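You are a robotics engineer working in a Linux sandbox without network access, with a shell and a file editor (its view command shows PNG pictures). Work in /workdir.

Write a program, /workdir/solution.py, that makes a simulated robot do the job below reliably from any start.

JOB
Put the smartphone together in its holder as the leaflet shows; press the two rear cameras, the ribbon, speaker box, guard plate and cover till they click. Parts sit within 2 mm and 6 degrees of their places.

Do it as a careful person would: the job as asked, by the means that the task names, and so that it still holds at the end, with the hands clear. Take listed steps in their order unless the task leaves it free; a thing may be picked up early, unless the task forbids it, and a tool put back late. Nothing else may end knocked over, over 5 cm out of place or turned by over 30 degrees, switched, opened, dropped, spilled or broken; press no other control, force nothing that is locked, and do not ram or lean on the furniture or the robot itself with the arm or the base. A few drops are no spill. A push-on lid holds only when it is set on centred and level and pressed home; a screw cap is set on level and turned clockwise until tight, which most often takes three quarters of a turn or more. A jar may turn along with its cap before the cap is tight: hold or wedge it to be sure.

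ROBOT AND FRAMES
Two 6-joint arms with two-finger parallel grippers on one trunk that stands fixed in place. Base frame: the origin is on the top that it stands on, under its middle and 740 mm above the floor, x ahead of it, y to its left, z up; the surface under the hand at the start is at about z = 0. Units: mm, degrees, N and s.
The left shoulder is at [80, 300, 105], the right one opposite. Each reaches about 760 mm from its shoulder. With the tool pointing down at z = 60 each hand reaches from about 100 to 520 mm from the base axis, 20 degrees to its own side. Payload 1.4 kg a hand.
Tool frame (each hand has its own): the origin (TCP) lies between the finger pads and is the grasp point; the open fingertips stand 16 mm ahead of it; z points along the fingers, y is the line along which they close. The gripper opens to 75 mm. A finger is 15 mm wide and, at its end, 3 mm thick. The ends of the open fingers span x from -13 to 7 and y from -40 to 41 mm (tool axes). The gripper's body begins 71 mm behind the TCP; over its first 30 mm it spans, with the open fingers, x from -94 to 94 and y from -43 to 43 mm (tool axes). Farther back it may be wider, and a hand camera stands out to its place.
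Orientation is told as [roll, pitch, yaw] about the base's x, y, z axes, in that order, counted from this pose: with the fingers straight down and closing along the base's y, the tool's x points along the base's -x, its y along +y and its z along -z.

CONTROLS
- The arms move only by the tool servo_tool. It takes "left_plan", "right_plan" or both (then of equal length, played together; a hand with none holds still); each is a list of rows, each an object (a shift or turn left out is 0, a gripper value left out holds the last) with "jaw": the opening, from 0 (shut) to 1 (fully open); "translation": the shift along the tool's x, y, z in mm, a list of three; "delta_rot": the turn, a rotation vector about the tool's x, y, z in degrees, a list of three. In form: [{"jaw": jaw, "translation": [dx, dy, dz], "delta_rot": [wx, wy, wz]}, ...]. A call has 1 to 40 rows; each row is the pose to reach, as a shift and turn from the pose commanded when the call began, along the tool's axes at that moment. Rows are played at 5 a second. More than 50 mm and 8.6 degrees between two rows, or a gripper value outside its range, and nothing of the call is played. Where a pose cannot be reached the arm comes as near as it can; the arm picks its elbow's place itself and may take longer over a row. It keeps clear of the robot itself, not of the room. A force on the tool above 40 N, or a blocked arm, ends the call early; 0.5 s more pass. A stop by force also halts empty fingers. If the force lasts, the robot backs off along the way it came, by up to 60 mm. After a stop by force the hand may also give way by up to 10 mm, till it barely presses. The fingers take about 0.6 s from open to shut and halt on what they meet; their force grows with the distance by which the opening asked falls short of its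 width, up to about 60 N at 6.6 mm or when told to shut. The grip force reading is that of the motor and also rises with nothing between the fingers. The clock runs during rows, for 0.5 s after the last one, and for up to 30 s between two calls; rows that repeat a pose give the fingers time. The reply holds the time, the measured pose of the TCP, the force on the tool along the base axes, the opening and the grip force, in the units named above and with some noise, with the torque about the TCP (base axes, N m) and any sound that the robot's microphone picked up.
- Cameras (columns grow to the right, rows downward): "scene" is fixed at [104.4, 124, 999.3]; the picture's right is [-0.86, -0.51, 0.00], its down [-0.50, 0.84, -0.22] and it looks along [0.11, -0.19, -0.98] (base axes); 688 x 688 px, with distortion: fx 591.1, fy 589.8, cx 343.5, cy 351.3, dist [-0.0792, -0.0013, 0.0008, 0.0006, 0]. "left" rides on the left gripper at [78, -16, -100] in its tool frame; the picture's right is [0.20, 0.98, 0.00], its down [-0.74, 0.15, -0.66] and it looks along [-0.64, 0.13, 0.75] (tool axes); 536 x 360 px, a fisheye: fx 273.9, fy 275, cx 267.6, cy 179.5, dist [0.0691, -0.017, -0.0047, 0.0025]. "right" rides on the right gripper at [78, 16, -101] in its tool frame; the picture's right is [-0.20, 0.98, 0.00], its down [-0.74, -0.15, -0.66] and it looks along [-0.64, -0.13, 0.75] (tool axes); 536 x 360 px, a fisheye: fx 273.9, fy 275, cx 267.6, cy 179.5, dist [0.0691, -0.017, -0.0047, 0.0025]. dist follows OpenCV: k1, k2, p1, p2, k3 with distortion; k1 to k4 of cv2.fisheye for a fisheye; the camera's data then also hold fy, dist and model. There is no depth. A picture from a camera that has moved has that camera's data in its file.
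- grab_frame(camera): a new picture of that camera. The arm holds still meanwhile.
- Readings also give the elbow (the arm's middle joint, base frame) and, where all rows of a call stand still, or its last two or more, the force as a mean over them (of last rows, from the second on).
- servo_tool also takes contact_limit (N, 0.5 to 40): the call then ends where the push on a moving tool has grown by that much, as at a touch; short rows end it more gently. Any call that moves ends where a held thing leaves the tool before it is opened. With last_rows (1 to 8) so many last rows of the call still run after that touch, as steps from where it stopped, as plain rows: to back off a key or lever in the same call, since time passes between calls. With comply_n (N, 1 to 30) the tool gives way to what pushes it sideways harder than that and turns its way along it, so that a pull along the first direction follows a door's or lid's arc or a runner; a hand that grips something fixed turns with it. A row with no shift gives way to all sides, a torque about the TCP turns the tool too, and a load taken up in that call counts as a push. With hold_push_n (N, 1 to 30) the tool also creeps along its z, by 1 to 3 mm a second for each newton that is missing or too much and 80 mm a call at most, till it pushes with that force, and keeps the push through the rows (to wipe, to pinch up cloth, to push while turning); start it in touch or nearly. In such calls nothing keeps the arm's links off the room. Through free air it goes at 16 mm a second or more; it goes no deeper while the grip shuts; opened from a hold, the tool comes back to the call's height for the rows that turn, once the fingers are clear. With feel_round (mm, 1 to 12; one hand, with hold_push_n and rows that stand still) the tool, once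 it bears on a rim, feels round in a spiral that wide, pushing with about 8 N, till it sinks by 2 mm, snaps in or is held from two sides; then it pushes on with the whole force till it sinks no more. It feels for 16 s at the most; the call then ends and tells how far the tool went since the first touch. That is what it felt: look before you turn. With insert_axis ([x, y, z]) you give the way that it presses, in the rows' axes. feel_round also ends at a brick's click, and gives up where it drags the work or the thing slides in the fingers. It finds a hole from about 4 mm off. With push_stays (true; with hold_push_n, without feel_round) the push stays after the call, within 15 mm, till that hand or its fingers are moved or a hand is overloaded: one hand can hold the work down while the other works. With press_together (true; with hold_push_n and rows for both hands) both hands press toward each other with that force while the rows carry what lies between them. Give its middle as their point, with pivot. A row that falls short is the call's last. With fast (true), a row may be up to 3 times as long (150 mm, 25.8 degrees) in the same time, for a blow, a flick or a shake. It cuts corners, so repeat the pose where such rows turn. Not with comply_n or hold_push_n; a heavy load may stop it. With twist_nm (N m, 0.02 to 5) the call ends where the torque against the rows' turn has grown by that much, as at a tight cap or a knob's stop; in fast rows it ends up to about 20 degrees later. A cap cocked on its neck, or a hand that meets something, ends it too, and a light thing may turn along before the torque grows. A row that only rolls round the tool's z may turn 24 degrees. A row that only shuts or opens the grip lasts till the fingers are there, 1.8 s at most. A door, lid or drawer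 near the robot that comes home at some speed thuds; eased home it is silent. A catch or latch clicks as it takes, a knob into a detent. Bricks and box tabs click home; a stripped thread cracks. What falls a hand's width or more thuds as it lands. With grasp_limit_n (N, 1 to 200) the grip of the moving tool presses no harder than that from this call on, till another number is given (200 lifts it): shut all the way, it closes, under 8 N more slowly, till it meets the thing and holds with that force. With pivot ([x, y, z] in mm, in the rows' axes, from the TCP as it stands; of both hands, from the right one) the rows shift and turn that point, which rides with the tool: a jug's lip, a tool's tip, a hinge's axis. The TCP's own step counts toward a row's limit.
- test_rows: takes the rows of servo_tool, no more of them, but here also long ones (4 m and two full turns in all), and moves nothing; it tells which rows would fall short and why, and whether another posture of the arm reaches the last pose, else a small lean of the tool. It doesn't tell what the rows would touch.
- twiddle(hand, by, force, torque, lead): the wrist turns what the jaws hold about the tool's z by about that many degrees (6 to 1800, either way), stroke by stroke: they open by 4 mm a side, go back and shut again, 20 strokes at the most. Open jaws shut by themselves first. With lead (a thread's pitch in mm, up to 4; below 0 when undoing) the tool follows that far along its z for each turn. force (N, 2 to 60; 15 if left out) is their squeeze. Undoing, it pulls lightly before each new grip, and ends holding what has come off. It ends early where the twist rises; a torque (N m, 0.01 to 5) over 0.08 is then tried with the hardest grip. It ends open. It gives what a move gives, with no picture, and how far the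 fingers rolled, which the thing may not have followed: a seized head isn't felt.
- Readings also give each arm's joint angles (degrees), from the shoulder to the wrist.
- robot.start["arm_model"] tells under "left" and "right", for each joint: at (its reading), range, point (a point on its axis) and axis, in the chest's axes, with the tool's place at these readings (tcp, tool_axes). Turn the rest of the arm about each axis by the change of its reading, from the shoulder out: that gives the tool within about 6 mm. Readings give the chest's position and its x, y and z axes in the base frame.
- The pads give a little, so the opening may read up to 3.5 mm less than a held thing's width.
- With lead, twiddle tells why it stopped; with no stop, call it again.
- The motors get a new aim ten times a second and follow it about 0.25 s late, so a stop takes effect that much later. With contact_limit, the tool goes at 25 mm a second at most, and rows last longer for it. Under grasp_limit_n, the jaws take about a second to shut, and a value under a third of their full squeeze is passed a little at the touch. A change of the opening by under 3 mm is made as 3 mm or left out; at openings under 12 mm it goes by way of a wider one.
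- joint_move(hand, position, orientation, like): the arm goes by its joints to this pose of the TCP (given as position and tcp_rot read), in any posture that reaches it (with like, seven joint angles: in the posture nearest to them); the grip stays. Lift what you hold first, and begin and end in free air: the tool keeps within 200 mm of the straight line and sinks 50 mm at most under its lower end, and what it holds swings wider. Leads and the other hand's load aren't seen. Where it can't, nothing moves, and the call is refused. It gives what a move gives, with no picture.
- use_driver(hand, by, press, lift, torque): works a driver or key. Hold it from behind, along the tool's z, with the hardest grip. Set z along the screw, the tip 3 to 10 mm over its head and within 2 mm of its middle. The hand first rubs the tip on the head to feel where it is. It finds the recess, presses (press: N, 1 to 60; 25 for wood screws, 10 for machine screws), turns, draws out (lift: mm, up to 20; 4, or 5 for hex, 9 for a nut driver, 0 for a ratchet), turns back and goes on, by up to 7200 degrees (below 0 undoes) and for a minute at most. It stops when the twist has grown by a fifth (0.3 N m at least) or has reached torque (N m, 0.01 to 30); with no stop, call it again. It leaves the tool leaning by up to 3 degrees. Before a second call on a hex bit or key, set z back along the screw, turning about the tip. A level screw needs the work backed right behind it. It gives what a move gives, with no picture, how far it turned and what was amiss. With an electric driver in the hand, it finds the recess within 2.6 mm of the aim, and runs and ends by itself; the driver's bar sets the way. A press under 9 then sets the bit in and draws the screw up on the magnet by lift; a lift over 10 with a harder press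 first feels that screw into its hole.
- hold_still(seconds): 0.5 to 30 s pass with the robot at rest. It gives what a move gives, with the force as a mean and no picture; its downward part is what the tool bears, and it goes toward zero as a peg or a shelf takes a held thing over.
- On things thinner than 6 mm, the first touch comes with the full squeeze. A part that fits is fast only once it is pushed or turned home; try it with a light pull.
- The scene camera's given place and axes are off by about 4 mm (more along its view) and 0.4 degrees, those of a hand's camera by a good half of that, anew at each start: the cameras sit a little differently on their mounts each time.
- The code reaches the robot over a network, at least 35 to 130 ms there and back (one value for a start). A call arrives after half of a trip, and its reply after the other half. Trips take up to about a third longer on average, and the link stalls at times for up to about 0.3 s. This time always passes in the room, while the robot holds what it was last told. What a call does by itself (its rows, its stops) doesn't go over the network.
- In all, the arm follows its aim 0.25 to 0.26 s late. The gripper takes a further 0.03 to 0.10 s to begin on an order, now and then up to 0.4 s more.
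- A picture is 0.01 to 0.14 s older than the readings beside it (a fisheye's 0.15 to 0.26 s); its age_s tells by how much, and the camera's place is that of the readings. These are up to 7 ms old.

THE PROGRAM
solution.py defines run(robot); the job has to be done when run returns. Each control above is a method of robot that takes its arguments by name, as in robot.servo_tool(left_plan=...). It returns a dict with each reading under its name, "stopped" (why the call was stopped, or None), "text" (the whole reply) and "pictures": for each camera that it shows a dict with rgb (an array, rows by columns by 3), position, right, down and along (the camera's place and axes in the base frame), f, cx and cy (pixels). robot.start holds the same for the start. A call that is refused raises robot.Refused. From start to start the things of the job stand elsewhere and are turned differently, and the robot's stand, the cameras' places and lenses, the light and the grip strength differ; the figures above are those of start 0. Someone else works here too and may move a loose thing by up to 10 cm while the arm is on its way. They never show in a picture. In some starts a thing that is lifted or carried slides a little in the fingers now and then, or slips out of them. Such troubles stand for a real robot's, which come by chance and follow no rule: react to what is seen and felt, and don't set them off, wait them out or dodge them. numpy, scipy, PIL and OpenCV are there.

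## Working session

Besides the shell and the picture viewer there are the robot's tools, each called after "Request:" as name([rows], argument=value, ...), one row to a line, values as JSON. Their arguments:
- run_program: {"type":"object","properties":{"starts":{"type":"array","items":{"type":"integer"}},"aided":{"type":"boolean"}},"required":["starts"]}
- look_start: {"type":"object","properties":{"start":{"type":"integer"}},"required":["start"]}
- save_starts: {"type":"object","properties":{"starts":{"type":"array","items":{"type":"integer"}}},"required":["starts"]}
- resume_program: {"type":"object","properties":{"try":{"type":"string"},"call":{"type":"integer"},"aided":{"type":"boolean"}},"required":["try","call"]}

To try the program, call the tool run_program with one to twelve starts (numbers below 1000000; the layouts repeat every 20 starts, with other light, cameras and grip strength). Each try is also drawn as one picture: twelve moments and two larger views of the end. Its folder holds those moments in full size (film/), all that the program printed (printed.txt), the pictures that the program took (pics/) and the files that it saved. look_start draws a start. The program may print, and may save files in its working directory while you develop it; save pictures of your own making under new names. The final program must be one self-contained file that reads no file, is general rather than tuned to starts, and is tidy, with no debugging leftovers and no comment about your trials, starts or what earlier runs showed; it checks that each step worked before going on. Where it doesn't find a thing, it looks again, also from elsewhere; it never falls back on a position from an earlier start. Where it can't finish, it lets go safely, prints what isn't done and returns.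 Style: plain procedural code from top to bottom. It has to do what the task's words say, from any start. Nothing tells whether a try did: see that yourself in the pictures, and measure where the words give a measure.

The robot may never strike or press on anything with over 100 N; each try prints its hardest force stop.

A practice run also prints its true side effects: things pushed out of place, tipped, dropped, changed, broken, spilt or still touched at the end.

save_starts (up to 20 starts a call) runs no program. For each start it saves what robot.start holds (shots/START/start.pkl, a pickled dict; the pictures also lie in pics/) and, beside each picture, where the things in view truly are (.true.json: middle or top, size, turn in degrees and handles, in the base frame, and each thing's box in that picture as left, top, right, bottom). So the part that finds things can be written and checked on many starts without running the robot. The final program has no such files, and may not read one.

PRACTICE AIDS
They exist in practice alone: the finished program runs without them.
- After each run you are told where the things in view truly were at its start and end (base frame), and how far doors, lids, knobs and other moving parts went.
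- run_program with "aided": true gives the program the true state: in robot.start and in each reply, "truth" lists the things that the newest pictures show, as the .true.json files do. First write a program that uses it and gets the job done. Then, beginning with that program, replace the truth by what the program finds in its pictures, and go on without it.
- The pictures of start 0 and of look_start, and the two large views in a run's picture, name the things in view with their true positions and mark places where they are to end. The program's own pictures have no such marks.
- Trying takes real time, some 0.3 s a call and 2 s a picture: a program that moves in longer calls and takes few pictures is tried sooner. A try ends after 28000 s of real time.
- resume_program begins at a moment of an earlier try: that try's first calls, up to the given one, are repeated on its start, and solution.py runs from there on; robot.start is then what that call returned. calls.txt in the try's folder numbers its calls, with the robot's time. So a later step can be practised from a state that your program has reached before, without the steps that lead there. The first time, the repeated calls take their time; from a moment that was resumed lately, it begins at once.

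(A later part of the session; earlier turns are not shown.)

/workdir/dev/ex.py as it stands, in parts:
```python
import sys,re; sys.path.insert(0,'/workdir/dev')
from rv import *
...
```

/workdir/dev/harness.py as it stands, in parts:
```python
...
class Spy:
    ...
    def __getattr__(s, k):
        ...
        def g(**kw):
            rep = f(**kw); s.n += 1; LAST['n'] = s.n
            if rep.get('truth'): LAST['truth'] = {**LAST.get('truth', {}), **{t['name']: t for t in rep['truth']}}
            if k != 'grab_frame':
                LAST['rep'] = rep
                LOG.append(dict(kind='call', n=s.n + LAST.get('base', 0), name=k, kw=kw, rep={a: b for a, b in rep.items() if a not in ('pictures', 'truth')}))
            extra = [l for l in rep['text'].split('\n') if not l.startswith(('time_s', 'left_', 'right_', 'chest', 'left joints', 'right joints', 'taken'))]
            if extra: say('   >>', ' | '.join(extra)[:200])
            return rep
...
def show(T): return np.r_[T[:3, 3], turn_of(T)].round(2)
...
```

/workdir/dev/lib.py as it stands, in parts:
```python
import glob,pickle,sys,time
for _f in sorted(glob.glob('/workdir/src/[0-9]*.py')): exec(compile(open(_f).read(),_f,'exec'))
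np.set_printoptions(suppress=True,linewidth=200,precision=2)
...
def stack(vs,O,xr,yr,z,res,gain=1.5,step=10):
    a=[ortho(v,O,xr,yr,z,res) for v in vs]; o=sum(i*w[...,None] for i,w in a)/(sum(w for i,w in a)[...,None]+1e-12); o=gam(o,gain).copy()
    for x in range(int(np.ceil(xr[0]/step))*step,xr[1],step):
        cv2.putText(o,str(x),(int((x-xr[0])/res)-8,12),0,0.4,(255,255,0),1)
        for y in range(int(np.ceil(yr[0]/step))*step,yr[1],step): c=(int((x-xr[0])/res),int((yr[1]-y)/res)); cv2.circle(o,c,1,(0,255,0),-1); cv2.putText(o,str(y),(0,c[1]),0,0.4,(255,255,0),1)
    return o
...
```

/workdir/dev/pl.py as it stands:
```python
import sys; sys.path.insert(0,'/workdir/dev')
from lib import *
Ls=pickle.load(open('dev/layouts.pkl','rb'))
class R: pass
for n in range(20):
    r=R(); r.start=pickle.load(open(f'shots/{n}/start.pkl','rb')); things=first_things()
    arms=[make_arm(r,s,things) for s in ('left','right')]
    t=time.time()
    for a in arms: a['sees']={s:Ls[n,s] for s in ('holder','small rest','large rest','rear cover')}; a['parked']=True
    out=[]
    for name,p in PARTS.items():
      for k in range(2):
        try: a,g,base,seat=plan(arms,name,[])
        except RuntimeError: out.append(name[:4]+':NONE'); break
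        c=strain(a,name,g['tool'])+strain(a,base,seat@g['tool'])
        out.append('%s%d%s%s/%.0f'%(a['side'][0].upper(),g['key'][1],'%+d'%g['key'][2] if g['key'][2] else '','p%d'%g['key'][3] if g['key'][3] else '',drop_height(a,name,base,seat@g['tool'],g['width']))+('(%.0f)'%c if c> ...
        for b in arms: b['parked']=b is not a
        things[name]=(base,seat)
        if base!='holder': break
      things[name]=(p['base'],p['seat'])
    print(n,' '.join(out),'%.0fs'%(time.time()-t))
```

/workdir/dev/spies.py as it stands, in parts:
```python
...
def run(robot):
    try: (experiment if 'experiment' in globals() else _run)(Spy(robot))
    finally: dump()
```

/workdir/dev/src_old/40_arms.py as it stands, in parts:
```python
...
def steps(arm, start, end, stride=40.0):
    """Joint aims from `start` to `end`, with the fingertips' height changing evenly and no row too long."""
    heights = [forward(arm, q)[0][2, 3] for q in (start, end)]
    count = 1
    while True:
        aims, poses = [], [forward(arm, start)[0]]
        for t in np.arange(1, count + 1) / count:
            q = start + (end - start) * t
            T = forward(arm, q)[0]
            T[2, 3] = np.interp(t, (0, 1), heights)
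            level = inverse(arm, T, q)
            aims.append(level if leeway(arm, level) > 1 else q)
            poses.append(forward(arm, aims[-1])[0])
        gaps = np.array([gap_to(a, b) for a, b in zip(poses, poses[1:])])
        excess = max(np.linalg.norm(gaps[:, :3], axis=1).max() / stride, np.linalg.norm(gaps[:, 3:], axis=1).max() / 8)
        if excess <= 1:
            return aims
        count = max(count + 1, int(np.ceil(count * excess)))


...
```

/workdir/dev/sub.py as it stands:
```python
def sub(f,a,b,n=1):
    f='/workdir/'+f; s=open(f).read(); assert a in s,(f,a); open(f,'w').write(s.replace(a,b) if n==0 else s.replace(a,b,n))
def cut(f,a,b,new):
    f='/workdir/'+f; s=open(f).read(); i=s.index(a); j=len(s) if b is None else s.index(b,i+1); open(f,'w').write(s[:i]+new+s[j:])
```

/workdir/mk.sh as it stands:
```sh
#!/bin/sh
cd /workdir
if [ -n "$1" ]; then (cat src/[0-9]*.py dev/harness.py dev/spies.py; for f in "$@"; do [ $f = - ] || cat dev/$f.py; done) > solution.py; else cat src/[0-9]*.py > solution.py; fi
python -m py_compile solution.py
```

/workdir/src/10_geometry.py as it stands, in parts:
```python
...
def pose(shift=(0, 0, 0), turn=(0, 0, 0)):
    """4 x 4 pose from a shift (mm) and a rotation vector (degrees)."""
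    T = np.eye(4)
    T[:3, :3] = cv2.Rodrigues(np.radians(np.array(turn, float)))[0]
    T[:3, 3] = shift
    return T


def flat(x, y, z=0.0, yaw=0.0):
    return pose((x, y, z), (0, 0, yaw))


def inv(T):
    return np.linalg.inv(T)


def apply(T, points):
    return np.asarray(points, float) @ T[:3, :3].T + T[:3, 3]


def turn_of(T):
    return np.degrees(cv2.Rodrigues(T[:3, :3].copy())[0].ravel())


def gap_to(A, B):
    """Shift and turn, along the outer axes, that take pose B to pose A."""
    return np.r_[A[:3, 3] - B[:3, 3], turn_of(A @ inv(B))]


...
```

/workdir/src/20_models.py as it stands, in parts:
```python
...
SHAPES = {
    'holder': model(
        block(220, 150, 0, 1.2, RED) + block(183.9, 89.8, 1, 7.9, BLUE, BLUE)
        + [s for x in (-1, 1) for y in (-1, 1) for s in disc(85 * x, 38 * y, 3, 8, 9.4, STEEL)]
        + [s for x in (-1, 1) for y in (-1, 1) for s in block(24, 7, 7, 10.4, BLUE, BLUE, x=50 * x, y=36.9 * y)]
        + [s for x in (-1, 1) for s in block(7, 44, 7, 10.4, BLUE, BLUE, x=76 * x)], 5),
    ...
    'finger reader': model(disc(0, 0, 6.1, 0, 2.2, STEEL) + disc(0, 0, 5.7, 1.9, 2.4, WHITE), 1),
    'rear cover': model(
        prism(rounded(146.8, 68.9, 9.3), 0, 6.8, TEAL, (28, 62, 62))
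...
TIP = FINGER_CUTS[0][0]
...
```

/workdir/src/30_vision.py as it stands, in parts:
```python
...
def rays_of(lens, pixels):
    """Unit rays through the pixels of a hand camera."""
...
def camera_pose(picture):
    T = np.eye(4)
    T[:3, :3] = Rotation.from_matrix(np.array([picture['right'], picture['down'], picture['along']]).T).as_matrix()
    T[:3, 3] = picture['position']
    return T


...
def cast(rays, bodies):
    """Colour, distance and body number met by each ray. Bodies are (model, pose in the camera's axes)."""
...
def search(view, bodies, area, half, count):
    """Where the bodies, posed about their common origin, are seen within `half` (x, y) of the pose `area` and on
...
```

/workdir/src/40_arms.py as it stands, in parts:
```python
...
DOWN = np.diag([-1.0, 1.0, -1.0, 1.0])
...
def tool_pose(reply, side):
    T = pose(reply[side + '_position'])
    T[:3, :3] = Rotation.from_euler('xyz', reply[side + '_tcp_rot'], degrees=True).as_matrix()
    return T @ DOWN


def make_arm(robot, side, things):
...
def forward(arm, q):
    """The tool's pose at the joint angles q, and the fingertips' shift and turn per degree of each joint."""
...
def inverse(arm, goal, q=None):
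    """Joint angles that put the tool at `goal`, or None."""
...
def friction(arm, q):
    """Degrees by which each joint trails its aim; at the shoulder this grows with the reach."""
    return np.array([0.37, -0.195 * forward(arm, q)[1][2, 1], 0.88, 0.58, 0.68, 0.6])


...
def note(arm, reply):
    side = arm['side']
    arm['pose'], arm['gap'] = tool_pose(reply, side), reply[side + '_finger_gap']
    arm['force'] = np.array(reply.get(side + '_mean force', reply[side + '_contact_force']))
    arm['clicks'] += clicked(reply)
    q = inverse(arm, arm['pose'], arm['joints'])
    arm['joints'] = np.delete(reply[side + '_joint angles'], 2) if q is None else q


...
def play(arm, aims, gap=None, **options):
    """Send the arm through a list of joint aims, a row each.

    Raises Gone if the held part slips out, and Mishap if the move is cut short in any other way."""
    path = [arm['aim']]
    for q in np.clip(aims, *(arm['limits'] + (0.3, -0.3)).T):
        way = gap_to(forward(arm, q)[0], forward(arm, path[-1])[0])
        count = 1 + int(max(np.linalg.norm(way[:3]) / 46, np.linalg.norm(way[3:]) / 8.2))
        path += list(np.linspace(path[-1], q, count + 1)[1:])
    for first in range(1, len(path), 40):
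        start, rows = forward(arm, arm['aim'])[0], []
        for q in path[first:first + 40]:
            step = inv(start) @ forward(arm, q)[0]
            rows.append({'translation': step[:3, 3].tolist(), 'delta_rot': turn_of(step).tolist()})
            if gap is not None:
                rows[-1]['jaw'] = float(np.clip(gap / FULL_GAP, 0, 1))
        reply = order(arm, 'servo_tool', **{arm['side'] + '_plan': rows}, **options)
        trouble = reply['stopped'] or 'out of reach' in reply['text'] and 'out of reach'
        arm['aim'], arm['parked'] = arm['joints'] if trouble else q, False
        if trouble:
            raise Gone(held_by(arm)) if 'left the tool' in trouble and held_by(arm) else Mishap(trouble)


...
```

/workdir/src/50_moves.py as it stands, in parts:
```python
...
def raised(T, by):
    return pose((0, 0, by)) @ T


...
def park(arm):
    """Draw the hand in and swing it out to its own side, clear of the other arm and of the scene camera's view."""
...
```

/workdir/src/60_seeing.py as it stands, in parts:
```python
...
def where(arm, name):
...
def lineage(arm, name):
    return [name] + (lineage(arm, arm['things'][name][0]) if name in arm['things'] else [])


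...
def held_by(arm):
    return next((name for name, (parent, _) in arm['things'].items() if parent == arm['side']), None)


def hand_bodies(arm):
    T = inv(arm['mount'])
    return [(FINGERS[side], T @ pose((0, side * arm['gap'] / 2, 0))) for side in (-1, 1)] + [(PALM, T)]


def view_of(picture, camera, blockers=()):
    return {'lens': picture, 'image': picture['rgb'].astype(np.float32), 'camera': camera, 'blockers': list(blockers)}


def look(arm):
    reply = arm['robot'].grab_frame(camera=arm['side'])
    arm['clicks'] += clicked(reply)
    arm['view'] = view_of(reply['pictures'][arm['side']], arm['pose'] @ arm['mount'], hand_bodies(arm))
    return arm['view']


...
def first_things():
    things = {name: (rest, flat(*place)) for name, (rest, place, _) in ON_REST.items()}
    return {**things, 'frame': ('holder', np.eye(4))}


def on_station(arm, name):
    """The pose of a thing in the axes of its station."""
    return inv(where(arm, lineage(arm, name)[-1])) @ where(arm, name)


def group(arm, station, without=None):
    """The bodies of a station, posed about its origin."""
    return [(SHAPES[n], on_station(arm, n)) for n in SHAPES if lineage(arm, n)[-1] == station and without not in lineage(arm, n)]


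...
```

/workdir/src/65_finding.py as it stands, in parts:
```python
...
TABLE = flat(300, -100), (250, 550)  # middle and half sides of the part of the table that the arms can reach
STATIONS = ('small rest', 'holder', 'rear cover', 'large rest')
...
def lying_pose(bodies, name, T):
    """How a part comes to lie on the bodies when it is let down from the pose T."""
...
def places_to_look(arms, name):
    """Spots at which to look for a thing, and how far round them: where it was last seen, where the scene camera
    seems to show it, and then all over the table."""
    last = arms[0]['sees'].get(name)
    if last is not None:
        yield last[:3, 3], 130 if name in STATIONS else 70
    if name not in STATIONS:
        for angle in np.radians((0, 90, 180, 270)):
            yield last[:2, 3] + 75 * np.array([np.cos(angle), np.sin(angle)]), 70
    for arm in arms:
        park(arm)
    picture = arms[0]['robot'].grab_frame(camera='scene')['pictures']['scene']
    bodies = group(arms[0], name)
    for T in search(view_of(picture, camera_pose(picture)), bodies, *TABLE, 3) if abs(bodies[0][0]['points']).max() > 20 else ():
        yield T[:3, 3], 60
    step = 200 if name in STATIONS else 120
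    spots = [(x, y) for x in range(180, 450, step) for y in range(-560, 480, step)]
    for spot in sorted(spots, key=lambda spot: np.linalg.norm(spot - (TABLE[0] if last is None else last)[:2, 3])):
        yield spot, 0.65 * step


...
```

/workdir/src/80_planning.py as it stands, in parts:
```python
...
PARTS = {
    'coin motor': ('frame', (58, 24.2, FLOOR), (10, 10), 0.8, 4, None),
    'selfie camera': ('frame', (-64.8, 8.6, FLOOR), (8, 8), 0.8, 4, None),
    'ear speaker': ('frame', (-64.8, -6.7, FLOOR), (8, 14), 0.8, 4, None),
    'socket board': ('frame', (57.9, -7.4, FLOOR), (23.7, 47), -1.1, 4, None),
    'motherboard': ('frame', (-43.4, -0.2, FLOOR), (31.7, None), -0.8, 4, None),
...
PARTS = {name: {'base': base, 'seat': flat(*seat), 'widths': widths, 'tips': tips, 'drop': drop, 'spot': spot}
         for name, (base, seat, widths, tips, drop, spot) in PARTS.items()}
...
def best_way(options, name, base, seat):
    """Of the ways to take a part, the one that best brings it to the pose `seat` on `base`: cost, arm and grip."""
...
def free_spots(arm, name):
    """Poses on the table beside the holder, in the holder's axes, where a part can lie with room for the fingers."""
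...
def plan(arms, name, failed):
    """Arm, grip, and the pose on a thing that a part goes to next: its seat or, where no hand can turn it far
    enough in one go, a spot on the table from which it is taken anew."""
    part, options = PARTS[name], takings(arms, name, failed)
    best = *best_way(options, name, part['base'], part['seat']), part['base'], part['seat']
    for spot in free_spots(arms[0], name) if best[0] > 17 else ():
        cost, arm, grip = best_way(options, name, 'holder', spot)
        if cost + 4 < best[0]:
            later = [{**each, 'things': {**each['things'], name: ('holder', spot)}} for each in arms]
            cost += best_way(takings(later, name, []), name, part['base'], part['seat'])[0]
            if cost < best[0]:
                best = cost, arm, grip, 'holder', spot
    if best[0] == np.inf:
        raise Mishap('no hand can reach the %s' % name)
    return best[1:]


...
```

```bash
cd /workdir && cat > /tmp/ed.py <<'EOF'
import sys; sys.path.insert(0,'/workdir/dev')
from sub import *
sub('src/60_seeing.py','''    return inv(where(arm, lineage(arm, name)[-1])) @ where(arm, name)
''','''    parent, T = arm['things'].get(name, (None, np.eye(4)))
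    return on_station(arm, parent) @ T if parent else T
''')
EOF
python /tmp/ed.py; cat > dev/mock.py <<'EOF'
"""Kinematic mock of the robot, to catch code errors: python dev/mock.py LAYOUT [event ...]
events: slip:PART  move:THING:dx,dy,dyaw  off:PART:dx,dy,dyaw  only:PART,PART  mute:PART"""
import sys, os, pickle
os.makedirs('/tmp/mock', exist_ok=True); N = int(sys.argv[1]); EV = [e.split(':') for e in sys.argv[2:]]
os.makedirs('/tmp/mock/%d' % N, exist_ok=True); os.chdir('/tmp/mock/%d' % N)
import glob
exec(compile(''.join(open(f).read() for f in sorted(glob.glob('/workdir/src/[0-9]*.py')) + ['/workdir/dev/harness.py', '/workdir/dev/spies.py']), 'all.py', 'exec'))
open('all.py', 'w').write(''.join(open(f).read() for f in sorted(glob.glob('/workdir/src/[0-9]*.py')) + ['/workdir/dev/harness.py', '/workdir/dev/spies.py']))
def full(p): return [n for n in SHAPES if p in n][0]
def event(kind, name):
    for e in EV:
        if e[0] == kind and full(e[1]) == name: EV.remove(e); return [float(x) for x in e[2].split(',')] if len(e) > 2 else [0]
class Mock:
    class Refused(Exception): pass
    def __init__(s):
        s.start = pickle.load(open(f'/workdir/shots/{N}/start.pkl', 'rb')); Ls = pickle.load(open('/workdir/dev/layouts.pkl', 'rb'))
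        s.things = first_things(); s.arms = {k: make_arm(s, k, s.things) for k in ('left', 'right')}; s.t = 0; s.snapped = set()
        sees = {st: Ls[N, st] for st in STATIONS}
        for a in s.arms.values(): a['sees'] = sees; a['gap'] = 75.0
        s.W = s.arms['left']; s.rng = np.random.default_rng(1); s.rays = None
    def world(s, n): return where(s.arms[lineage(s.W, n)[-1]] if lineage(s.W, n)[-1] in s.arms else s.W, n)
    def reply(s, text='', stopped=None):
        r = {'text': text, 'stopped': stopped, 'time_s': s.t, 'pictures': {}}
        for k, a in s.arms.items():
            r.update({k + '_position': a['pose'][:3, 3].tolist(), k + '_tcp_rot': Rotation.from_matrix((a['pose'] @ DOWN)[:3, :3]).as_euler('xyz', degrees=True).tolist(),
                      k + '_finger_gap': a['gap'], k + '_contact_force': [0, 0, 0], k + '_joint angles': np.insert(a['joints'], 2, 0).tolist()})
        return r
    def land(s, name, T):
        p = PARTS[name]; s.things.pop(name, None); seat = s.world(p['base']) @ p['seat']; d = inv(seat) @ T; e = event('off', name)
        if e: d = flat(e[0], e[1], 0, e[2]); s.things[name] = p['base'], p['seat'] @ d @ pose((0, 0, 0.6)); return
        if np.linalg.norm(d[:2, 3]) < 1: s.things[name] = p['base'], raised(p['seat'], 1.2 * bool(p['spot'])); return
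        H = s.world('holder'); bodies = [(SHAPES[n], inv(H) @ s.world(n)) for n in SHAPES if n != name and lineage(s.W, n)[-1] not in s.arms]
        s.things[name] = 'holder', lying_pose(bodies, name, inv(H) @ T); print('   mock: landed', name, show(s.world(name)))
    def servo_tool(s, left_plan=None, right_plan=None, **o):
        side = 'left' if left_plan else 'right'; a = s.arms[side]; rows = left_plan or right_plan; T0 = forward(a, a['aim'])[0]; text = ''; prev = np.zeros(6)
        assert 1 <= len(rows) <= 40
        for k, row in enumerate(rows):
            cur = np.r_[row['translation'], row['delta_rot']]; s.t += 0.2
            if np.linalg.norm(cur[:3] - prev[:3]) > 50 or np.linalg.norm(turn_of(inv(pose(turn=prev[3:])) @ pose(turn=cur[3:]))) > 8.6: print('REFUSED'); raise s.Refused('row too long')
            prev = cur; a['aim'] = inverse(a, T0 @ pose(cur[:3], cur[3:]), a['aim']); band = friction(a, a['joints'])
            q = np.clip(a['joints'], a['aim'] - band, a['aim'] + band); q = q + (q != a['joints']) * s.rng.normal(size=6) * 0.03
            tip = apply(forward(a, q)[0], (1.35, 0, TIP))
            if a['gap'] < 1:
                for n, p in PARTS.items():
                    if lineage(s.W, n)[-1] == 'holder' and np.linalg.norm(s.world(n)[:2, 3] - tip[:2]) < 3.5 and n == LAST.get('tag'):
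                        top = s.world(n)[2, 3] + (p['spot'] or (0, 0, 2.5))[2]; deep = top - tip[2]
                        if deep > 0: T = raised(forward(a, q)[0], deep); q = inverse(a, T, q)
                        if deep > 8 and p['spot'] and n not in s.snapped and not event('mute', n) and np.linalg.norm(gap_to(s.things[n][1], p['seat'])[:2]) < 1: s.snapped.add(n); s.things[n] = p['base'], p['seat']; text += '\nheard: snap'
                        if 0 < deep < 8 and abs(a['aim'] - q)[0] > 0.4: s.things[n] = p['base'], raised(p['seat'], 1.2 * bool(p['spot'] and n not in s.snapped))
            a['joints'] = q; a['pose'] = forward(a, q)[0]; h = held_by(a)
            if h and k == 6 and np.linalg.norm(cur[:3]) > 40 and event('slip', h): s.land(h, s.world(h)); a['aim'] = q; a['gap'] = max(0, a['gap'] - 1.7); return s.reply('', 'the held thing left the tool')
            if 'jaw' in row:
                g = row['jaw'] * 75
                if h and g > a['gap'] + 1.5: s.land(h, s.world(h)); h = None
                if not h and g < a['gap']:
                    for n, p in PARTS.items():
                        d = inv(a['pose']) @ s.world(n); w = p['widths'][int(abs(d[1, 1]) > 0.7)]
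                        if w and g < w < a['gap'] and abs(d[1, 3]) < 3 and abs(d[0, 3]) < (55 if n == 'rear cover' else 9) and 8 < d[2, 3] < (45 if n == 'rear cover' else 19) and n not in s.snapped and n == LAST.get('tag'):
                            d[1, 3] = 0; s.things[n] = side, d; a['gap'] = w - 1.1; h = n
                if not h: a['gap'] = max(0, g - 0.3) if g < 74 else 75.0
        e = LAST.get('tag') and event('move', LAST['tag'])
        if e:
            n = LAST['tag']; T = flat(e[0], e[1]) @ s.world(n) @ flat(0, 0, 0, e[2])
            if n in s.things: s.land(n, T)
            else: s.W['sees'][n] = T
        return s.reply(text)
    def joint_move(s, hand, position, orientation, like):
        a = s.arms[hand]; a['aim'] = a['joints'] = np.delete(like, 2); a['pose'] = forward(a, a['aim'])[0]; return s.reply()
    def grab_frame(s, camera):
        p = dict(s.start['pictures'][camera])
        if camera != 'scene':
            a = s.arms[camera]; C = a['pose'] @ a['mount']
            if s.rays is None: s.rays = rays_of(p, np.stack(np.meshgrid(np.arange(536), np.arange(360)), -1).astype(float))
            bodies = [(SHAPES[n], inv(C) @ s.world(n)) for n in SHAPES if np.linalg.norm(s.world(n)[:2, 3] - a['pose'][:2, 3]) < 280] + hand_bodies(a)
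            im = cast(s.rays, bodies)[0][..., :3].astype(np.float32); im = cv2.GaussianBlur(im ** 2, (0, 0), 0.8) ** 0.5
            p['rgb'] = np.clip(im + s.rng.normal(size=im.shape) * 2, 0, 255).astype(np.uint8)
        return {'text': '', 'pictures': {camera: p}}
only = [[full(p) for p in e[1].split(',')] for e in EV if e[0] == 'only']; M = Mock(); _install = install
def install(arms, name):
    if only and name not in only[0]:
        for things in (M.things, arms[0]['things']): things[name] = PARTS[name]['base'], PARTS[name]['seat']
        M.snapped.add(name); return True
    return _install(arms, name)
run(M)
for n, p in PARTS.items():
    d = gap_to(inv(M.world(p['base']) @ p['seat']) @ M.world(n), np.eye(4))
    if abs(d).max() > 0.1: print('WRONG', n, d)
EOF
(time python dev/mock.py 17 only:coin,ribbon,cover) 2>&1 | tail -20; cat /tmp/mock/17/trace.txt
```

```text
   mock: landed link ribbon [ 161.24 -110.99    0.5     0.      0.    120.08]
Not in place: link ribbon, guard plate, speaker box, finger reader, rear cover
real s 87 cpu 167 calls 475 sim 555.5999999999893
WRONG link ribbon [0.  0.  1.2 0.  0.  0. ]
WRONG guard plate [-131.2    74.43   -2.6     0.      0.    -22.  ]
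WRONG speaker box [232.04  26.12  -2.4    0.     0.    24.  ]
WRONG finger reader [ 13.  -91.   -1.1   0.    0.    0. ]
WRONG rear cover [-13.96 172.62 -11.2    0.     0.   -11.  ]

real	1m27.766s
user	2m43.034s
sys	0m3.750s
[1]    >> 
[2]    >> 
[3]    >> 
[4]    >> 
[5]    >> 
[6]    >> 
[7]    >> 
[8]    >> 
[9]    >> 
[9] spot small rest [ 380 -160] False
[10]    >> 
[11]    >> 
[11] spot small rest [ 180 -160] False
[12]    >> 
[13]    >> 
[13] spot small rest [380  40] False
[14]    >> 
[15]    >> 
[16]    >> 
[17]    >> 
[17] spot small rest [180  40] False
[18]    >> 
[19]    >> 
[20]    >> 
[21]    >> 
[21] spot small rest [ 380 -360] False
[22]    >> 
[23]    >> 
[23] spot small rest [ 180 -360] False
[24]    >> 
[25]    >> 
[26]    >> 
[27]    >> 
[27] spot small rest [380 240] [ 304.16  204.95   -0.14   -0.01   -0.05 -111.97]
[28]    >> 
[29]    >> 
[30]    >> 
[31]    >> 
[32]    >> 
[32] spot holder [286. -41.   0.] [286.33 -40.99   0.     0.     0.   -90.01]
[33]    >> 
[34]    >> 
[35]    >> 
[36]    >> 
[37]    >> 
[37] spot rear cover [453. -27.   0.] [ 459.55  -26.98    0.      0.      0.   -100.77]
[38]    >> 
[39]    >> 
[40]    >> 
[41]    >> 
[42]    >> 
[42] spot large rest [ 380 -160] [ 320.09 -290.23    0.      0.      0.    -66.04]
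[42] == coin motor
[42]   plan right (90, 0, 0) frame 
[43]    >> 
[44]    >> 
[45]    >> 
[46]    >> 
[47]    >> 
[48]    >> 
[48]   brought [ 0.21  0.07 -0.11  0.11  0.02  0.04] calls 2
[49]    >> 
[50]    >> 
[51]    >> 
[52]    >> 
[53]    >> 
[54]    >> 
[55]    >> 
[55]   held 0.97 [-0.01 -0.01 -0.01  1.14 -0.02 -0.  ] gap 8.9 
[56]    >> 
[57]    >> 
[58]    >> 
[59]    >> 
[59]   brought [ 0.19  0.08  0.28  0.07 -0.06  0.25] calls 4
[59]   held 0.91 [-0.01 -0.01  0.01  1.04 -0.05 -0.  ] gap 8.9 
[60]    >> 
[61]    >> 
[62]    >> 
[63]    >> 
[64]    >> 
[65]    >> 
[65]   examined 0.93 [-0.04  0.01 -0.   -0.01  0.01 -0.  ] 
[65] == link ribbon
[65]   plan right (0, 0, 0) holder 
[66]    >> 
[67]    >> 
[68]    >> 
[69]    >> 
[70]    >> 
[71]    >> 
[71]   brought [-0.11 -0.45 -0.05 -0.09  0.03  0.01] calls 2
[72]    >> 
[73]    >> 
[74]    >> 
[75]    >> 
[76]    >> 
[77]    >> 
[78]    >> 
[78]   held 0.97 [ 0.05 -0.    0.35 -0.18 -0.48 -0.06] gap 9.0 
[79]    >> 
[80]    >> 
[80]   brought [ 0.08 -0.07  0.18 -0.03 -0.01 -0.02] calls 2
[80]   held 0.97 [ 0.04  0.02  0.38 -0.29 -0.47 -0.03] gap 9.0 
[81]    >> 
[82]    >> 
[83]    >> 
[84]    >> 
[85]    >> 
[86]    >> 
[86]   examined 1.00 [  61.76 -105.05  -14.03    0.17   -0.09 -149.85] 
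[86]   plan right (180, 0, 0) frame touch
[87]    >> 
[88]    >> 
[89]    >> 
[90]    >> 
[91]    >> 
[92]    >> 
[92]   touched [-0.12 -0.18 -0.08 -0.06  0.01  0.04] calls 2 F [0 0 0]
[93]    >> 
[94]    >> 
[95]    >> 
[96]    >> 
[97]    >> 
[98]    >> 
[99]    >> 
[99]   held 0.97 [ 0.02  0.01  0.55  0.36  0.68 -0.03] gap 9.0 
[100]    >> 
[101]    >> 
[101]   brought [ 0.1   0.13  0.44  0.07 -0.01 -0.  ] calls 2
[101]   held 1.00 [ 0.06 -0.01  0.2   0.38  0.11  0.02] gap 9.0 
[102]    >> 
[103]    >> 
[104]    >> 
[105]    >> 
[106]    >> 
[107]    >> 
[107]   examined 0.99 [-0.06 -0.01  1.12  0.2   0.04  0.05] 
[107]   press
[108]    >> 
[109]    >> 
[110]    >> 
[111]    >> 
[112]    >> 
[113]    >> 
[113]   touched [-0.    0.04 -0.17  0.04 -0.06 -0.02] calls 2 F [0 0 0]
[114]    >> 
[115]    >> 
[116]    >> 
[117]    >> 
[118]    >> 
[119]    >> 
[120]    >> 
[121]    >> 
[122]    >> 
[123]    >> 
[124]    >> 
[124]   examined 0.99 [-0.02 -0.05  1.22  0.63 -0.06  0.01] 
[124]   NUDGE
[125]    >> 
[126]    >> 
[127]    >> 
[128]    >> 
[129]    >> 
[130]    >> 
[130]   touched [ 0.4  -0.05 -0.12  0.06 -0.06 -0.08] calls 2 F [0 0 0]
[131]    >> 
[132]    >> 
[133]    >> 
[134]    >> 
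[135]    >> 
[136]    >> 
[137]    >> 
[138]    >> 
[138]   examined 0.99 [-0.05  0.    1.18  0.28  0.04  0.04] 
[138]   press
[139]    >> 
[140]    >> 
[141]    >> 
[142]    >> 
[143]    >> 
[144]    >> 
[144]   touched [ 0.71  0.19 -0.12  0.12 -0.21  0.02] calls 2 F [0 0 0]
[145]    >> 
[146]    >> 
[147]    >> 
[148]    >> 
[149]    >> 
[150]    >> 
[151]    >> 
[152]    >> 
[153]    >> 
[154]    >> 
[155]    >> 
[155]   examined 1.00 [ 0.01 -0.01  1.18  0.65 -0.07  0.  ] 
[155]   NUDGE
[156]    >> 
[157]    >> 
[158]    >> 
[159]    >> 
[160]    >> 
[161]    >> 
[161]   touched [ 0.24 -0.05 -0.13  0.06 -0.04 -0.16] calls 2 F [0 0 0]
[162]    >> 
[163]    >> 
[164]    >> 
[165]    >> 
[166]    >> 
[167]    >> 
[168]    >> 
[169]    >> 
[169]   examined 0.99 [-0.06  0.01  1.15  0.28  0.02  0.04] 
[169]   press
[170]    >> 
[171]    >> 
[172]    >> 
[173]    >> 
[174]    >> 
[175]    >> 
[175]   touched [-0.09 -0.17 -0.23 -0.03 -0.01 -0.07] calls 2 F [0 0 0]
[176]    >> 
[177]    >> 
[178]    >> 
[179]    >> 
[180]    >> 
[181]    >> 
[182]    >> 
[183]    >> 
[184]    >> 
[185]    >> 
[186]    >> 
[186]   examined 0.99 [-0.02 -0.03  1.23  0.67 -0.03  0.02] 
[186]   plan left (0, 0, 0) frame touch
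[187]    >> 
[188]    >> 
[189]    >> 
[190]    >> 
[191]    >> 
[192]    >> 
[193]    >> 
[194]    >> 
[194]   touched [ 0.07  0.18  0.31  0.04 -0.   -0.05] calls 2 F [0 0 0]
[195]    >> 
[196]    >> 
[197]    >> 
[198]    >> 
[199]    >> 
[199]   held 0.98 [-0.07  0.05 -0.25  0.08 -0.02 -0.  ] gap 9.0 
[200]    >> 
[201]    >> 
[201]   brought [-0.07 -0.21 -0.11 -0.02  0.08  0.01] calls 2
[201]   held 1.00 [-0.13  0.04 -0.15  0.17 -0.01 -0.01] gap 9.0 
[202]    >> 
[203]    >> 
[204]    >> 
[205]    >> 
[206]    >> 
[207]    >> 
[207]   examined 0.99 [ 0.02 -0.03  1.18 -0.14 -0.06 -0.  ] 
[207]   press
[208]    >> 
[209]    >> 
[210]    >> 
[211]    >> 
[212]    >> 
[213]    >> 
[213]   touched [ 0.21 -0.28 -0.11 -0.06 -0.04  0.02] calls 2 F [0 0 0]
[214]    >> 
[215]    >> 
[216]    >> 
[217]    >> 
[218]    >> 
[219]    >> 
[220]    >> 
[221]    >> 
[222]    >> 
[223]    >> 
[224]    >> 
[224]   examined 0.99 [ 0.04 -0.04  1.17  0.03 -0.04 -0.01] 
[224]   NUDGE
[225]    >> 
[226]    >> 
[227]    >> 
[228]    >> 
[229]    >> 
[230]    >> 
[230]   touched [ 0.08  0.39 -0.09  0.02 -0.    0.04] calls 2 F [0 0 0]
[231]    >> 
[232]    >> 
[233]    >> 
[234]    >> 
[235]    >> 
[236]    >> 
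[237]    >> 
[238]    >> 
[238]   examined 0.98 [-0.02 -0.02  1.28 -0.13  0.    0.03] 
[238]   press
[239]    >> 
[240]    >> 
[241]    >> 
[242]    >> 
[243]    >> 
[244]    >> 
[244]   touched [-0.12  0.07 -0.02  0.04 -0.05 -0.05] calls 2 F [0 0 0]
[245]    >> 
[246]    >> 
[247]    >> 
[248]    >> 
[249]    >> 
[250]    >> 
[251]    >> 
[252]    >> 
[253]    >> 
[254]    >> 
[255]    >> 
[255]   examined 0.99 [ 0.01 -0.04  1.21  0.03 -0.04 -0.  ] 
[255]   NUDGE
[256]    >> 
[257]    >> 
[258]    >> 
[259]    >> 
[260]    >> 
[261]    >> 
[261]   touched [ 0.17 -0.47 -0.05 -0.09 -0.06  0.07] calls 2 F [0 0 0]
[262]    >> 
[263]    >> 
[264]    >> 
[265]    >> 
[266]    >> 
[267]    >> 
[268]    >> 
[269]    >> 
[269]   examined 0.99 [ 0.03 -0.03  1.28 -0.15  0.07  0.01] 
[269]   press
[270]    >> 
[271]    >> 
[272]    >> 
[273]    >> 
[274]    >> 
[275]    >> 
[275]   touched [ 0.1  -0.06 -0.22  0.01 -0.07 -0.03] calls 2 F [0 0 0]
[276]    >> 
[277]    >> 
[278]    >> 
[279]    >> 
[280]    >> 
[281]    >> 
[282]    >> 
[283]    >> 
[284]    >> 
[285]    >> 
[286]    >> 
[286]   examined 1.00 [ 0.01 -0.03  1.24 -0.01 -0.01 -0.02] 
[286]   plan right (180, 0, 0) frame touch
[287]    >> 
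[288]    >> 
[289]    >> 
[290]    >> 
[291]    >> 
[292]    >> 
[293]    >> 
[294]    >> 
[294]   touched [-0.78  0.27  0.01 -0.03  0.05  0.18] calls 2 F [0 0 0]
[295]    >> 
[296]    >> 
[297]    >> 
[298]    >> 
[299]    >> 
[299]   held 0.99 [ 0.01 -0.    0.41  0.34  0.61 -0.05] gap 9.0 
[300]    >> 
[301]    >> 
[302]    >> 
[303]    >> 
[303]   brought [ 0.01  0.08  0.57 -0.03 -0.01  0.01] calls 4
[303]   held 1.00 [ 0.04 -0.01  0.08  0.31  0.14 -0.01] gap 9.0 
[304]    >> 
[305]    >> 
[306]    >> 
[307]    >> 
[308]    >> 
[309]    >> 
[309]   examined 0.99 [-0.08 -0.    1.09  0.18  0.02 -0.  ] 
[309]   press
[310]    >> 
[311]    >> 
[312]    >> 
[313]    >> 
[314]    >> 
[315]    >> 
[315]   touched [ 0.07  0.15 -0.2   0.02 -0.1   0.05] calls 2 F [0 0 0]
[316]    >> 
[317]    >> 
[318]    >> 
[319]    >> 
[320]    >> 
[321]    >> 
[322]    >> 
[323]    >> 
[324]    >> 
[325]    >> 
[326]    >> 
[326]   examined 0.99 [ 0.01 -0.06  1.24  0.57 -0.12 -0.03] 
[326]   NUDGE
[327]    >> 
[328]    >> 
[329]    >> 
[330]    >> 
[331]    >> 
[332]    >> 
[332]   touched [-0.25 -0.21 -0.05 -0.03  0.03  0.06] calls 2 F [0 0 0]
[333]    >> 
[334]    >> 
[335]    >> 
[336]    >> 
[337]    >> 
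[338]    >> 
[339]    >> 
[340]    >> 
[340]   examined 1.00 [-0.06  0.    1.16  0.28 -0.01  0.01] 
[340]   press
[341]    >> 
[342]    >> 
[343]    >> 
[344]    >> 
[345]    >> 
[346]    >> 
[346]   touched [ 0.24  0.26 -0.13  0.04  0.01 -0.05] calls 2 F [0 0 0]
[347]    >> 
[348]    >> 
[349]    >> 
[350]    >> 
[351]    >> 
[352]    >> 
[353]    >> 
[354]    >> 
[355]    >> 
[356]    >> 
[357]    >> 
[357]   examined 1.00 [ 0.02 -0.04  1.22  0.67 -0.02  0.02] 
[357]   NUDGE
[358]    >> 
[359]    >> 
[360]    >> 
[361]    >> 
[362]    >> 
[363]    >> 
[363]   touched [ 0.02  0.21 -0.2   0.02 -0.01 -0.03] calls 2 F [0 0 0]
[364]    >> 
[365]    >> 
[366]    >> 
[367]    >> 
[368]    >> 
[369]    >> 
[370]    >> 
[371]    >> 
[371]   examined 0.99 [ 0.   -0.03  1.28  0.34 -0.03  0.03] 
[371]   press
[372]    >> 
[373]    >> 
[374]    >> 
[375]    >> 
[376]    >> 
[377]    >> 
[377]   touched [-0.59 -0.31 -0.31 -0.09  0.17  0.04] calls 2 F [0 0 0]
[378]    >> 
[379]    >> 
[380]    >> 
[381]    >> 
[382]    >> 
[383]    >> 
[384]    >> 
[385]    >> 
[386]    >> 
[387]    >> 
[388]    >> 
[388]   examined 1.00 [ 0.01 -0.05  1.28  0.7  -0.05 -0.02] 
[388]   plan left (0, 0, 0) frame touch
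[389]    >> 
[390]    >> 
[391]    >> 
[392]    >> 
[393]    >> 
[394]    >> 
[395]    >> 
[396]    >> 
[396]   touched [ 0.11 -0.03  0.27 -0.02 -0.02  0.03] calls 2 F [0 0 0]
[397]    >> 
[398]    >> 
[399]    >> 
[400]    >> 
[401]    >> 
[401]   held 0.99 [ 0.01  0.01  0.06  0.13 -0.02  0.12] gap 9.0 
[402]    >> 
[403]    >> 
[404]    >> 
[405]    >> 
[405]   brought [-0.1   0.15 -0.21  0.02  0.18 -0.15] calls 4
[405]   held 0.95 [-0.01  0.01  0.07  0.09 -0.01  0.12] gap 9.0 
[406]    >> 
[407]    >> 
[408]    >> 
[409]    >> 
[410]    >> 
[411]    >> 
[411]   examined 0.99 [ 0.04 -0.03  1.18 -0.1  -0.01 -0.01] 
[411]   press
[412]    >> 
[413]    >> 
[414]    >> 
[415]    >> 
[416]    >> 
[417]    >> 
[417]   touched [ 0.36 -0.34 -0.14 -0.13 -0.04  0.01] calls 2 F [0 0 0]
[418]    >> 
[419]    >> 
[420]    >> 
[421]    >> 
[422]    >> 
[423]    >> 
[424]    >> 
[425]    >> 
[426]    >> 
[427]    >> 
[428]    >> 
[428]   examined 0.99 [ 0.02 -0.03  1.22 -0.   -0.05 -0.01] 
[428]   NUDGE
[429]    >> 
[430]    >> 
[431]    >> 
[432]    >> 
[433]    >> 
[434]    >> 
[434]   touched [-0.15  0.05 -0.11  0.07 -0.03 -0.03] calls 2 F [0 0 0]
[435]    >> 
[436]    >> 
[437]    >> 
[438]    >> 
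[439]    >> 
[440]    >> 
[441]    >> 
[442]    >> 
[442]   examined 0.99 [ 0.   -0.04  1.28 -0.11  0.03 -0.01] 
[442]   press
[443]    >> 
[444]    >> 
[445]    >> 
[446]    >> 
[447]    >> 
[448]    >> 
[448]   touched [-0.29 -0.13 -0.02 -0.02  0.05  0.03] calls 2 F [0 0 0]
[449]    >> 
[450]    >> 
[451]    >> 
[452]    >> 
[453]    >> 
[454]    >> 
[455]    >> 
[456]    >> 
[457]    >> 
[458]    >> 
[459]    >> 
[459]   examined 0.99 [ 0.01 -0.04  1.22  0.11 -0.02 -0.01] 
[459]   NUDGE
[460]    >> 
[461]    >> 
[462]    >> 
[463]    >> 
[464]    >> 
[465]    >> 
[465]   touched [-0.15  0.45 -0.18  0.14 -0.01  0.02] calls 2 F [0 0 0]
[466]    >> 
[467]    >> 
[468]    >> 
[469]    >> 
[470]    >> 
[471]    >> 
[472]    >> 
[473]    >> 
[473]   examined 0.99 [ 0.03 -0.04  1.29 -0.15  0.03  0.  ] 
[473] FAILED link ribbon
[474]    >> 
[475]    >> 
```

```bash
cd /workdir && cat > /tmp/ed.py <<'EOF'
import sys; sys.path.insert(0,'/workdir/dev')
from sub import *
sub('src/65_finding.py','''    picture = arms[0]['robot'].grab_frame(camera='scene')['pictures']['scene']
    bodies = group(arms[0], name)
    for T in search(view_of(picture, camera_pose(picture)), bodies, *TABLE, 3) if abs(bodies[0][0]['points']).max() > 20 else ():
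        yield T[:3, 3], 60
''','''    if abs(SHAPES[name]['points']).max() > 20:
        picture = arms[0]['robot'].grab_frame(camera='scene')['pictures']['scene']
        for T in search(view_of(picture, camera_pose(picture)), group(arms[0], name), *TABLE, 3):
            yield T[:3, 3], 60
''')
sub('src/65_finding.py','''    for arm in arms:
        park(arm)
    if abs(SHAPES[name]['points']).max() > 20:
''','''    if abs(SHAPES[name]['points']).max() > 20:
        for arm in arms:
            park(arm)
''')
sub('dev/harness.py',"extra = [l for l in rep['text'].split('\\n') if not","extra = [l for l in rep['text'].split('\\n') if l and not")
sub('dev/mock.py',"np.linalg.norm(s.world(n)[:2, 3] - tip[:2]) < 3.5 and","np.linalg.norm(s.world(n)[:2, 3] - apply(a['pose'], (1.35, 0, TIP))[:2]) < 3.5 and")
sub('dev/mock.py',"if deep > 0: T = raised(forward(a, q)[0], deep); q = inverse(a, T, q)","if deep > 0: T = raised(forward(a, q)[0], deep); q = inverse(a, T, q) if deep < 1.5 else a['joints']")
EOF
python /tmp/ed.py; export OMP_NUM_THREADS=1 OPENBLAS_NUM_THREADS=1; (python dev/mock.py 18 only:large\ cam,ribbon,cover move:cover:60,-30,20 2>&1 | tail -8) & (python dev/mock.py 12 only:selfie,battery,cover slip:selfie move:battery:-40,70,30 2>&1 | tail -8); wait; for n in 18 12; do cut -c1-130 /tmp/mock/$n/trace.txt | grep -v "held\|brought\|touched" | head -40; done
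```

```text
   mock: landed large camera [169.93 -20.44  -0.6    0.     0.   -59.71]
The phone is put together.
real s 27 cpu 27 calls 152 sim 191.39999999999768
   mock: landed selfie camera [329.89  39.52   0.     0.     0.   -92.94]
   mock: landed pouch battery [ 313.72 -245.24    2.41   -2.49   -2.25  -42.99]
   mock: landed rear cover [ 429.55 -160.63    0.      0.      0.    -89.97]
The phone is put together.
real s 35 cpu 35 calls 162 sim 191.59999999999766
[9] spot small rest [261. 284.   0.] [255.03 298.02  -0.03  -0.02   0.05 -78.96]
[14] spot holder [295.  50.   0.] [295.43  49.95  -0.11  -0.04   0.03 -89.99]
[19] spot rear cover [152.  79.   0.] [146.26  88.74  -0.57   0.34  -0.41 129.97]
[24] spot large rest [ 251. -193.    0.] [ 247.48 -184.31    0.      0.      0.    -82.  ]
[24] == large camera
[24]   plan left (90, 0, 32) holder 
[47]   examined 0.98 [ 132.2  -148.38  -11.79    0.09    0.2    29.74] 
[47]   plan left (0, 0, 0) frame 
[70]   examined 0.93 [ 0.04  0.11  1.08  0.26 -0.01  0.18] 
[70]   press
[77]    >> heard: snap
[79] == link ribbon
[79]   plan right (180, 0, 0) frame 
[102]   examined 0.99 [-0.   -0.01  1.22 -0.1   0.03  0.02] 
[102]   press
[109]    >> heard: snap
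[111] == rear cover
[111]   plan left (180, -50, 24) frame 
[115]    sight rear cover 12 0.00
[115]   LOST rear cover
[119] spot rear cover [146.  89.   0.] [206.08  59.1   -0.25  -0.36  -0.16 150.08]
[119]   plan right (180, 0, 0) frame 
[141]   examined 0.99 [-0.01 -0.07  1.41 -0.91 -0.09  0.05] 
[141]   press
[148]    >> heard: snap
[9] spot small rest [359. 146.   0.] [325.66 171.29  -0.13  -0.01  -0.11 -98.03]
[14] spot holder [305. -91.   0.] [304.4  -91.04   0.     0.     0.   -90.02]
[19] spot rear cover [446. -87.   0.] [431.88 -79.07   0.     0.     0.    33.98]
[24] spot large rest [ 310. -376.    0.] [ 295.97 -366.25    0.      0.      0.    -73.02]
[24] == selfie camera
[24]   plan left (0, 0, 0) frame 
[36]   LOST selfie camera
[44]   examined 0.93 [-65.45  16.76 -10.83   0.11  -1.06  -3.24] 
[44] spot selfie camera [330.  40.   0.] ('holder', array([-130.24,   25.37,    0.16,    0.11,   -1.07,   -3.24]), array([329.82, 
[44]   plan left (90, 0, 0) frame 
[67]   examined 1.00 [-0.02  0.03 -0.02  0.09  0.03 -0.18] 
[67] == pouch battery
[67]   plan right (90, 0, 0) frame 
[71]    sight large rest 12 0.56
[73]    sight large rest 5 0.57
[73]   LOST pouch battery
[77] spot pouch battery [ 354. -315.    0.] False None
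[79]    sight holder 12 0.00
[83]    sight large rest 8 0.49
[83] spot pouch battery [ 429. -315.] False None
[89]   examined 0.89 [144.94   9.25  -8.47  -0.08  -3.57  47.  ] 
[89] spot pouch battery [ 354. -240.] ('large rest', array([-110.82,   52.02,    2.48,   -0.51,   -3.51,   30.11]), array([ 313.36
[89]   plan right (90, 0, 0) frame 
[110]   examined 0.90 [ 0.06  0.08 -0.02 -0.1   0.38  0.07] 
[110] == rear cover
[110]   plan right (0, 0, 0) holder 
[130]   examined 1.00 [ 69.9  125.05 -11.23   0.    -0.     0.  ] 
[130]   plan right (180, 0, 0) frame 
[151]   examined 1.00 [ 0.02 -0.01  1.1   0.19 -0.08 -0.02] 
[151]   press
[158]    >> heard: snap
```

```bash
cd /workdir && cat > /tmp/ed.py <<'EOF'
import sys; sys.path.insert(0,'/workdir/dev')
from sub import *
sub('src/80_planning.py','''    for spot in free_spots(arms[0], name) if best[0] > 17 else ():
        cost, arm, grip = best_way(options, name, 'holder', spot)
''','''    detour = 2 if part['tips'] > 0 else 7  # thin parts are hard to take from the table
    for spot in free_spots(arms[0], name) if best[0] > 10 + detour else ():
        cost, arm, grip = best_way(options, name, 'holder', spot)
        cost += detour
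''')
EOF
python /tmp/ed.py; ./mk.sh -; python dev/pl.py | grep ">\|(1[0-9])" | cut -c1-200
```

```text
4 R180/4 L0/4 L0/4 R90/6 L90/5 L0/4 L0/4 R90/4 R180/4(14) L90/4 R180/4 L0/2 R180p-12/6 2s
12 R90/4 L0/4 L0/4 R90/6 L90/5 L90/4 L0/4 R90/4 R0p24/6(5) L90/4 R90/4 L90/2 R0/2>[70.0, 125.0, 0] R180/6 8s
17 R90/4 L0/4 L0/4 R90/6 L90/5 L0/4 L0/4 R90/4 R0/2>[70.0, -125.0, 30] R180/4 L90/4 R90/4 L90/2 R180p-12/6 3s
18 R180/4 L0/4 L0/4 R90/6 L90/5 L90/4(5) L90p32/3>[70.0, -125.0, 30] L0/4 R90/4 R180/4(5) L90/4 R180/4 L0/2 L180/2>[-70.0, 125.0, 0] L0/6 10s
```

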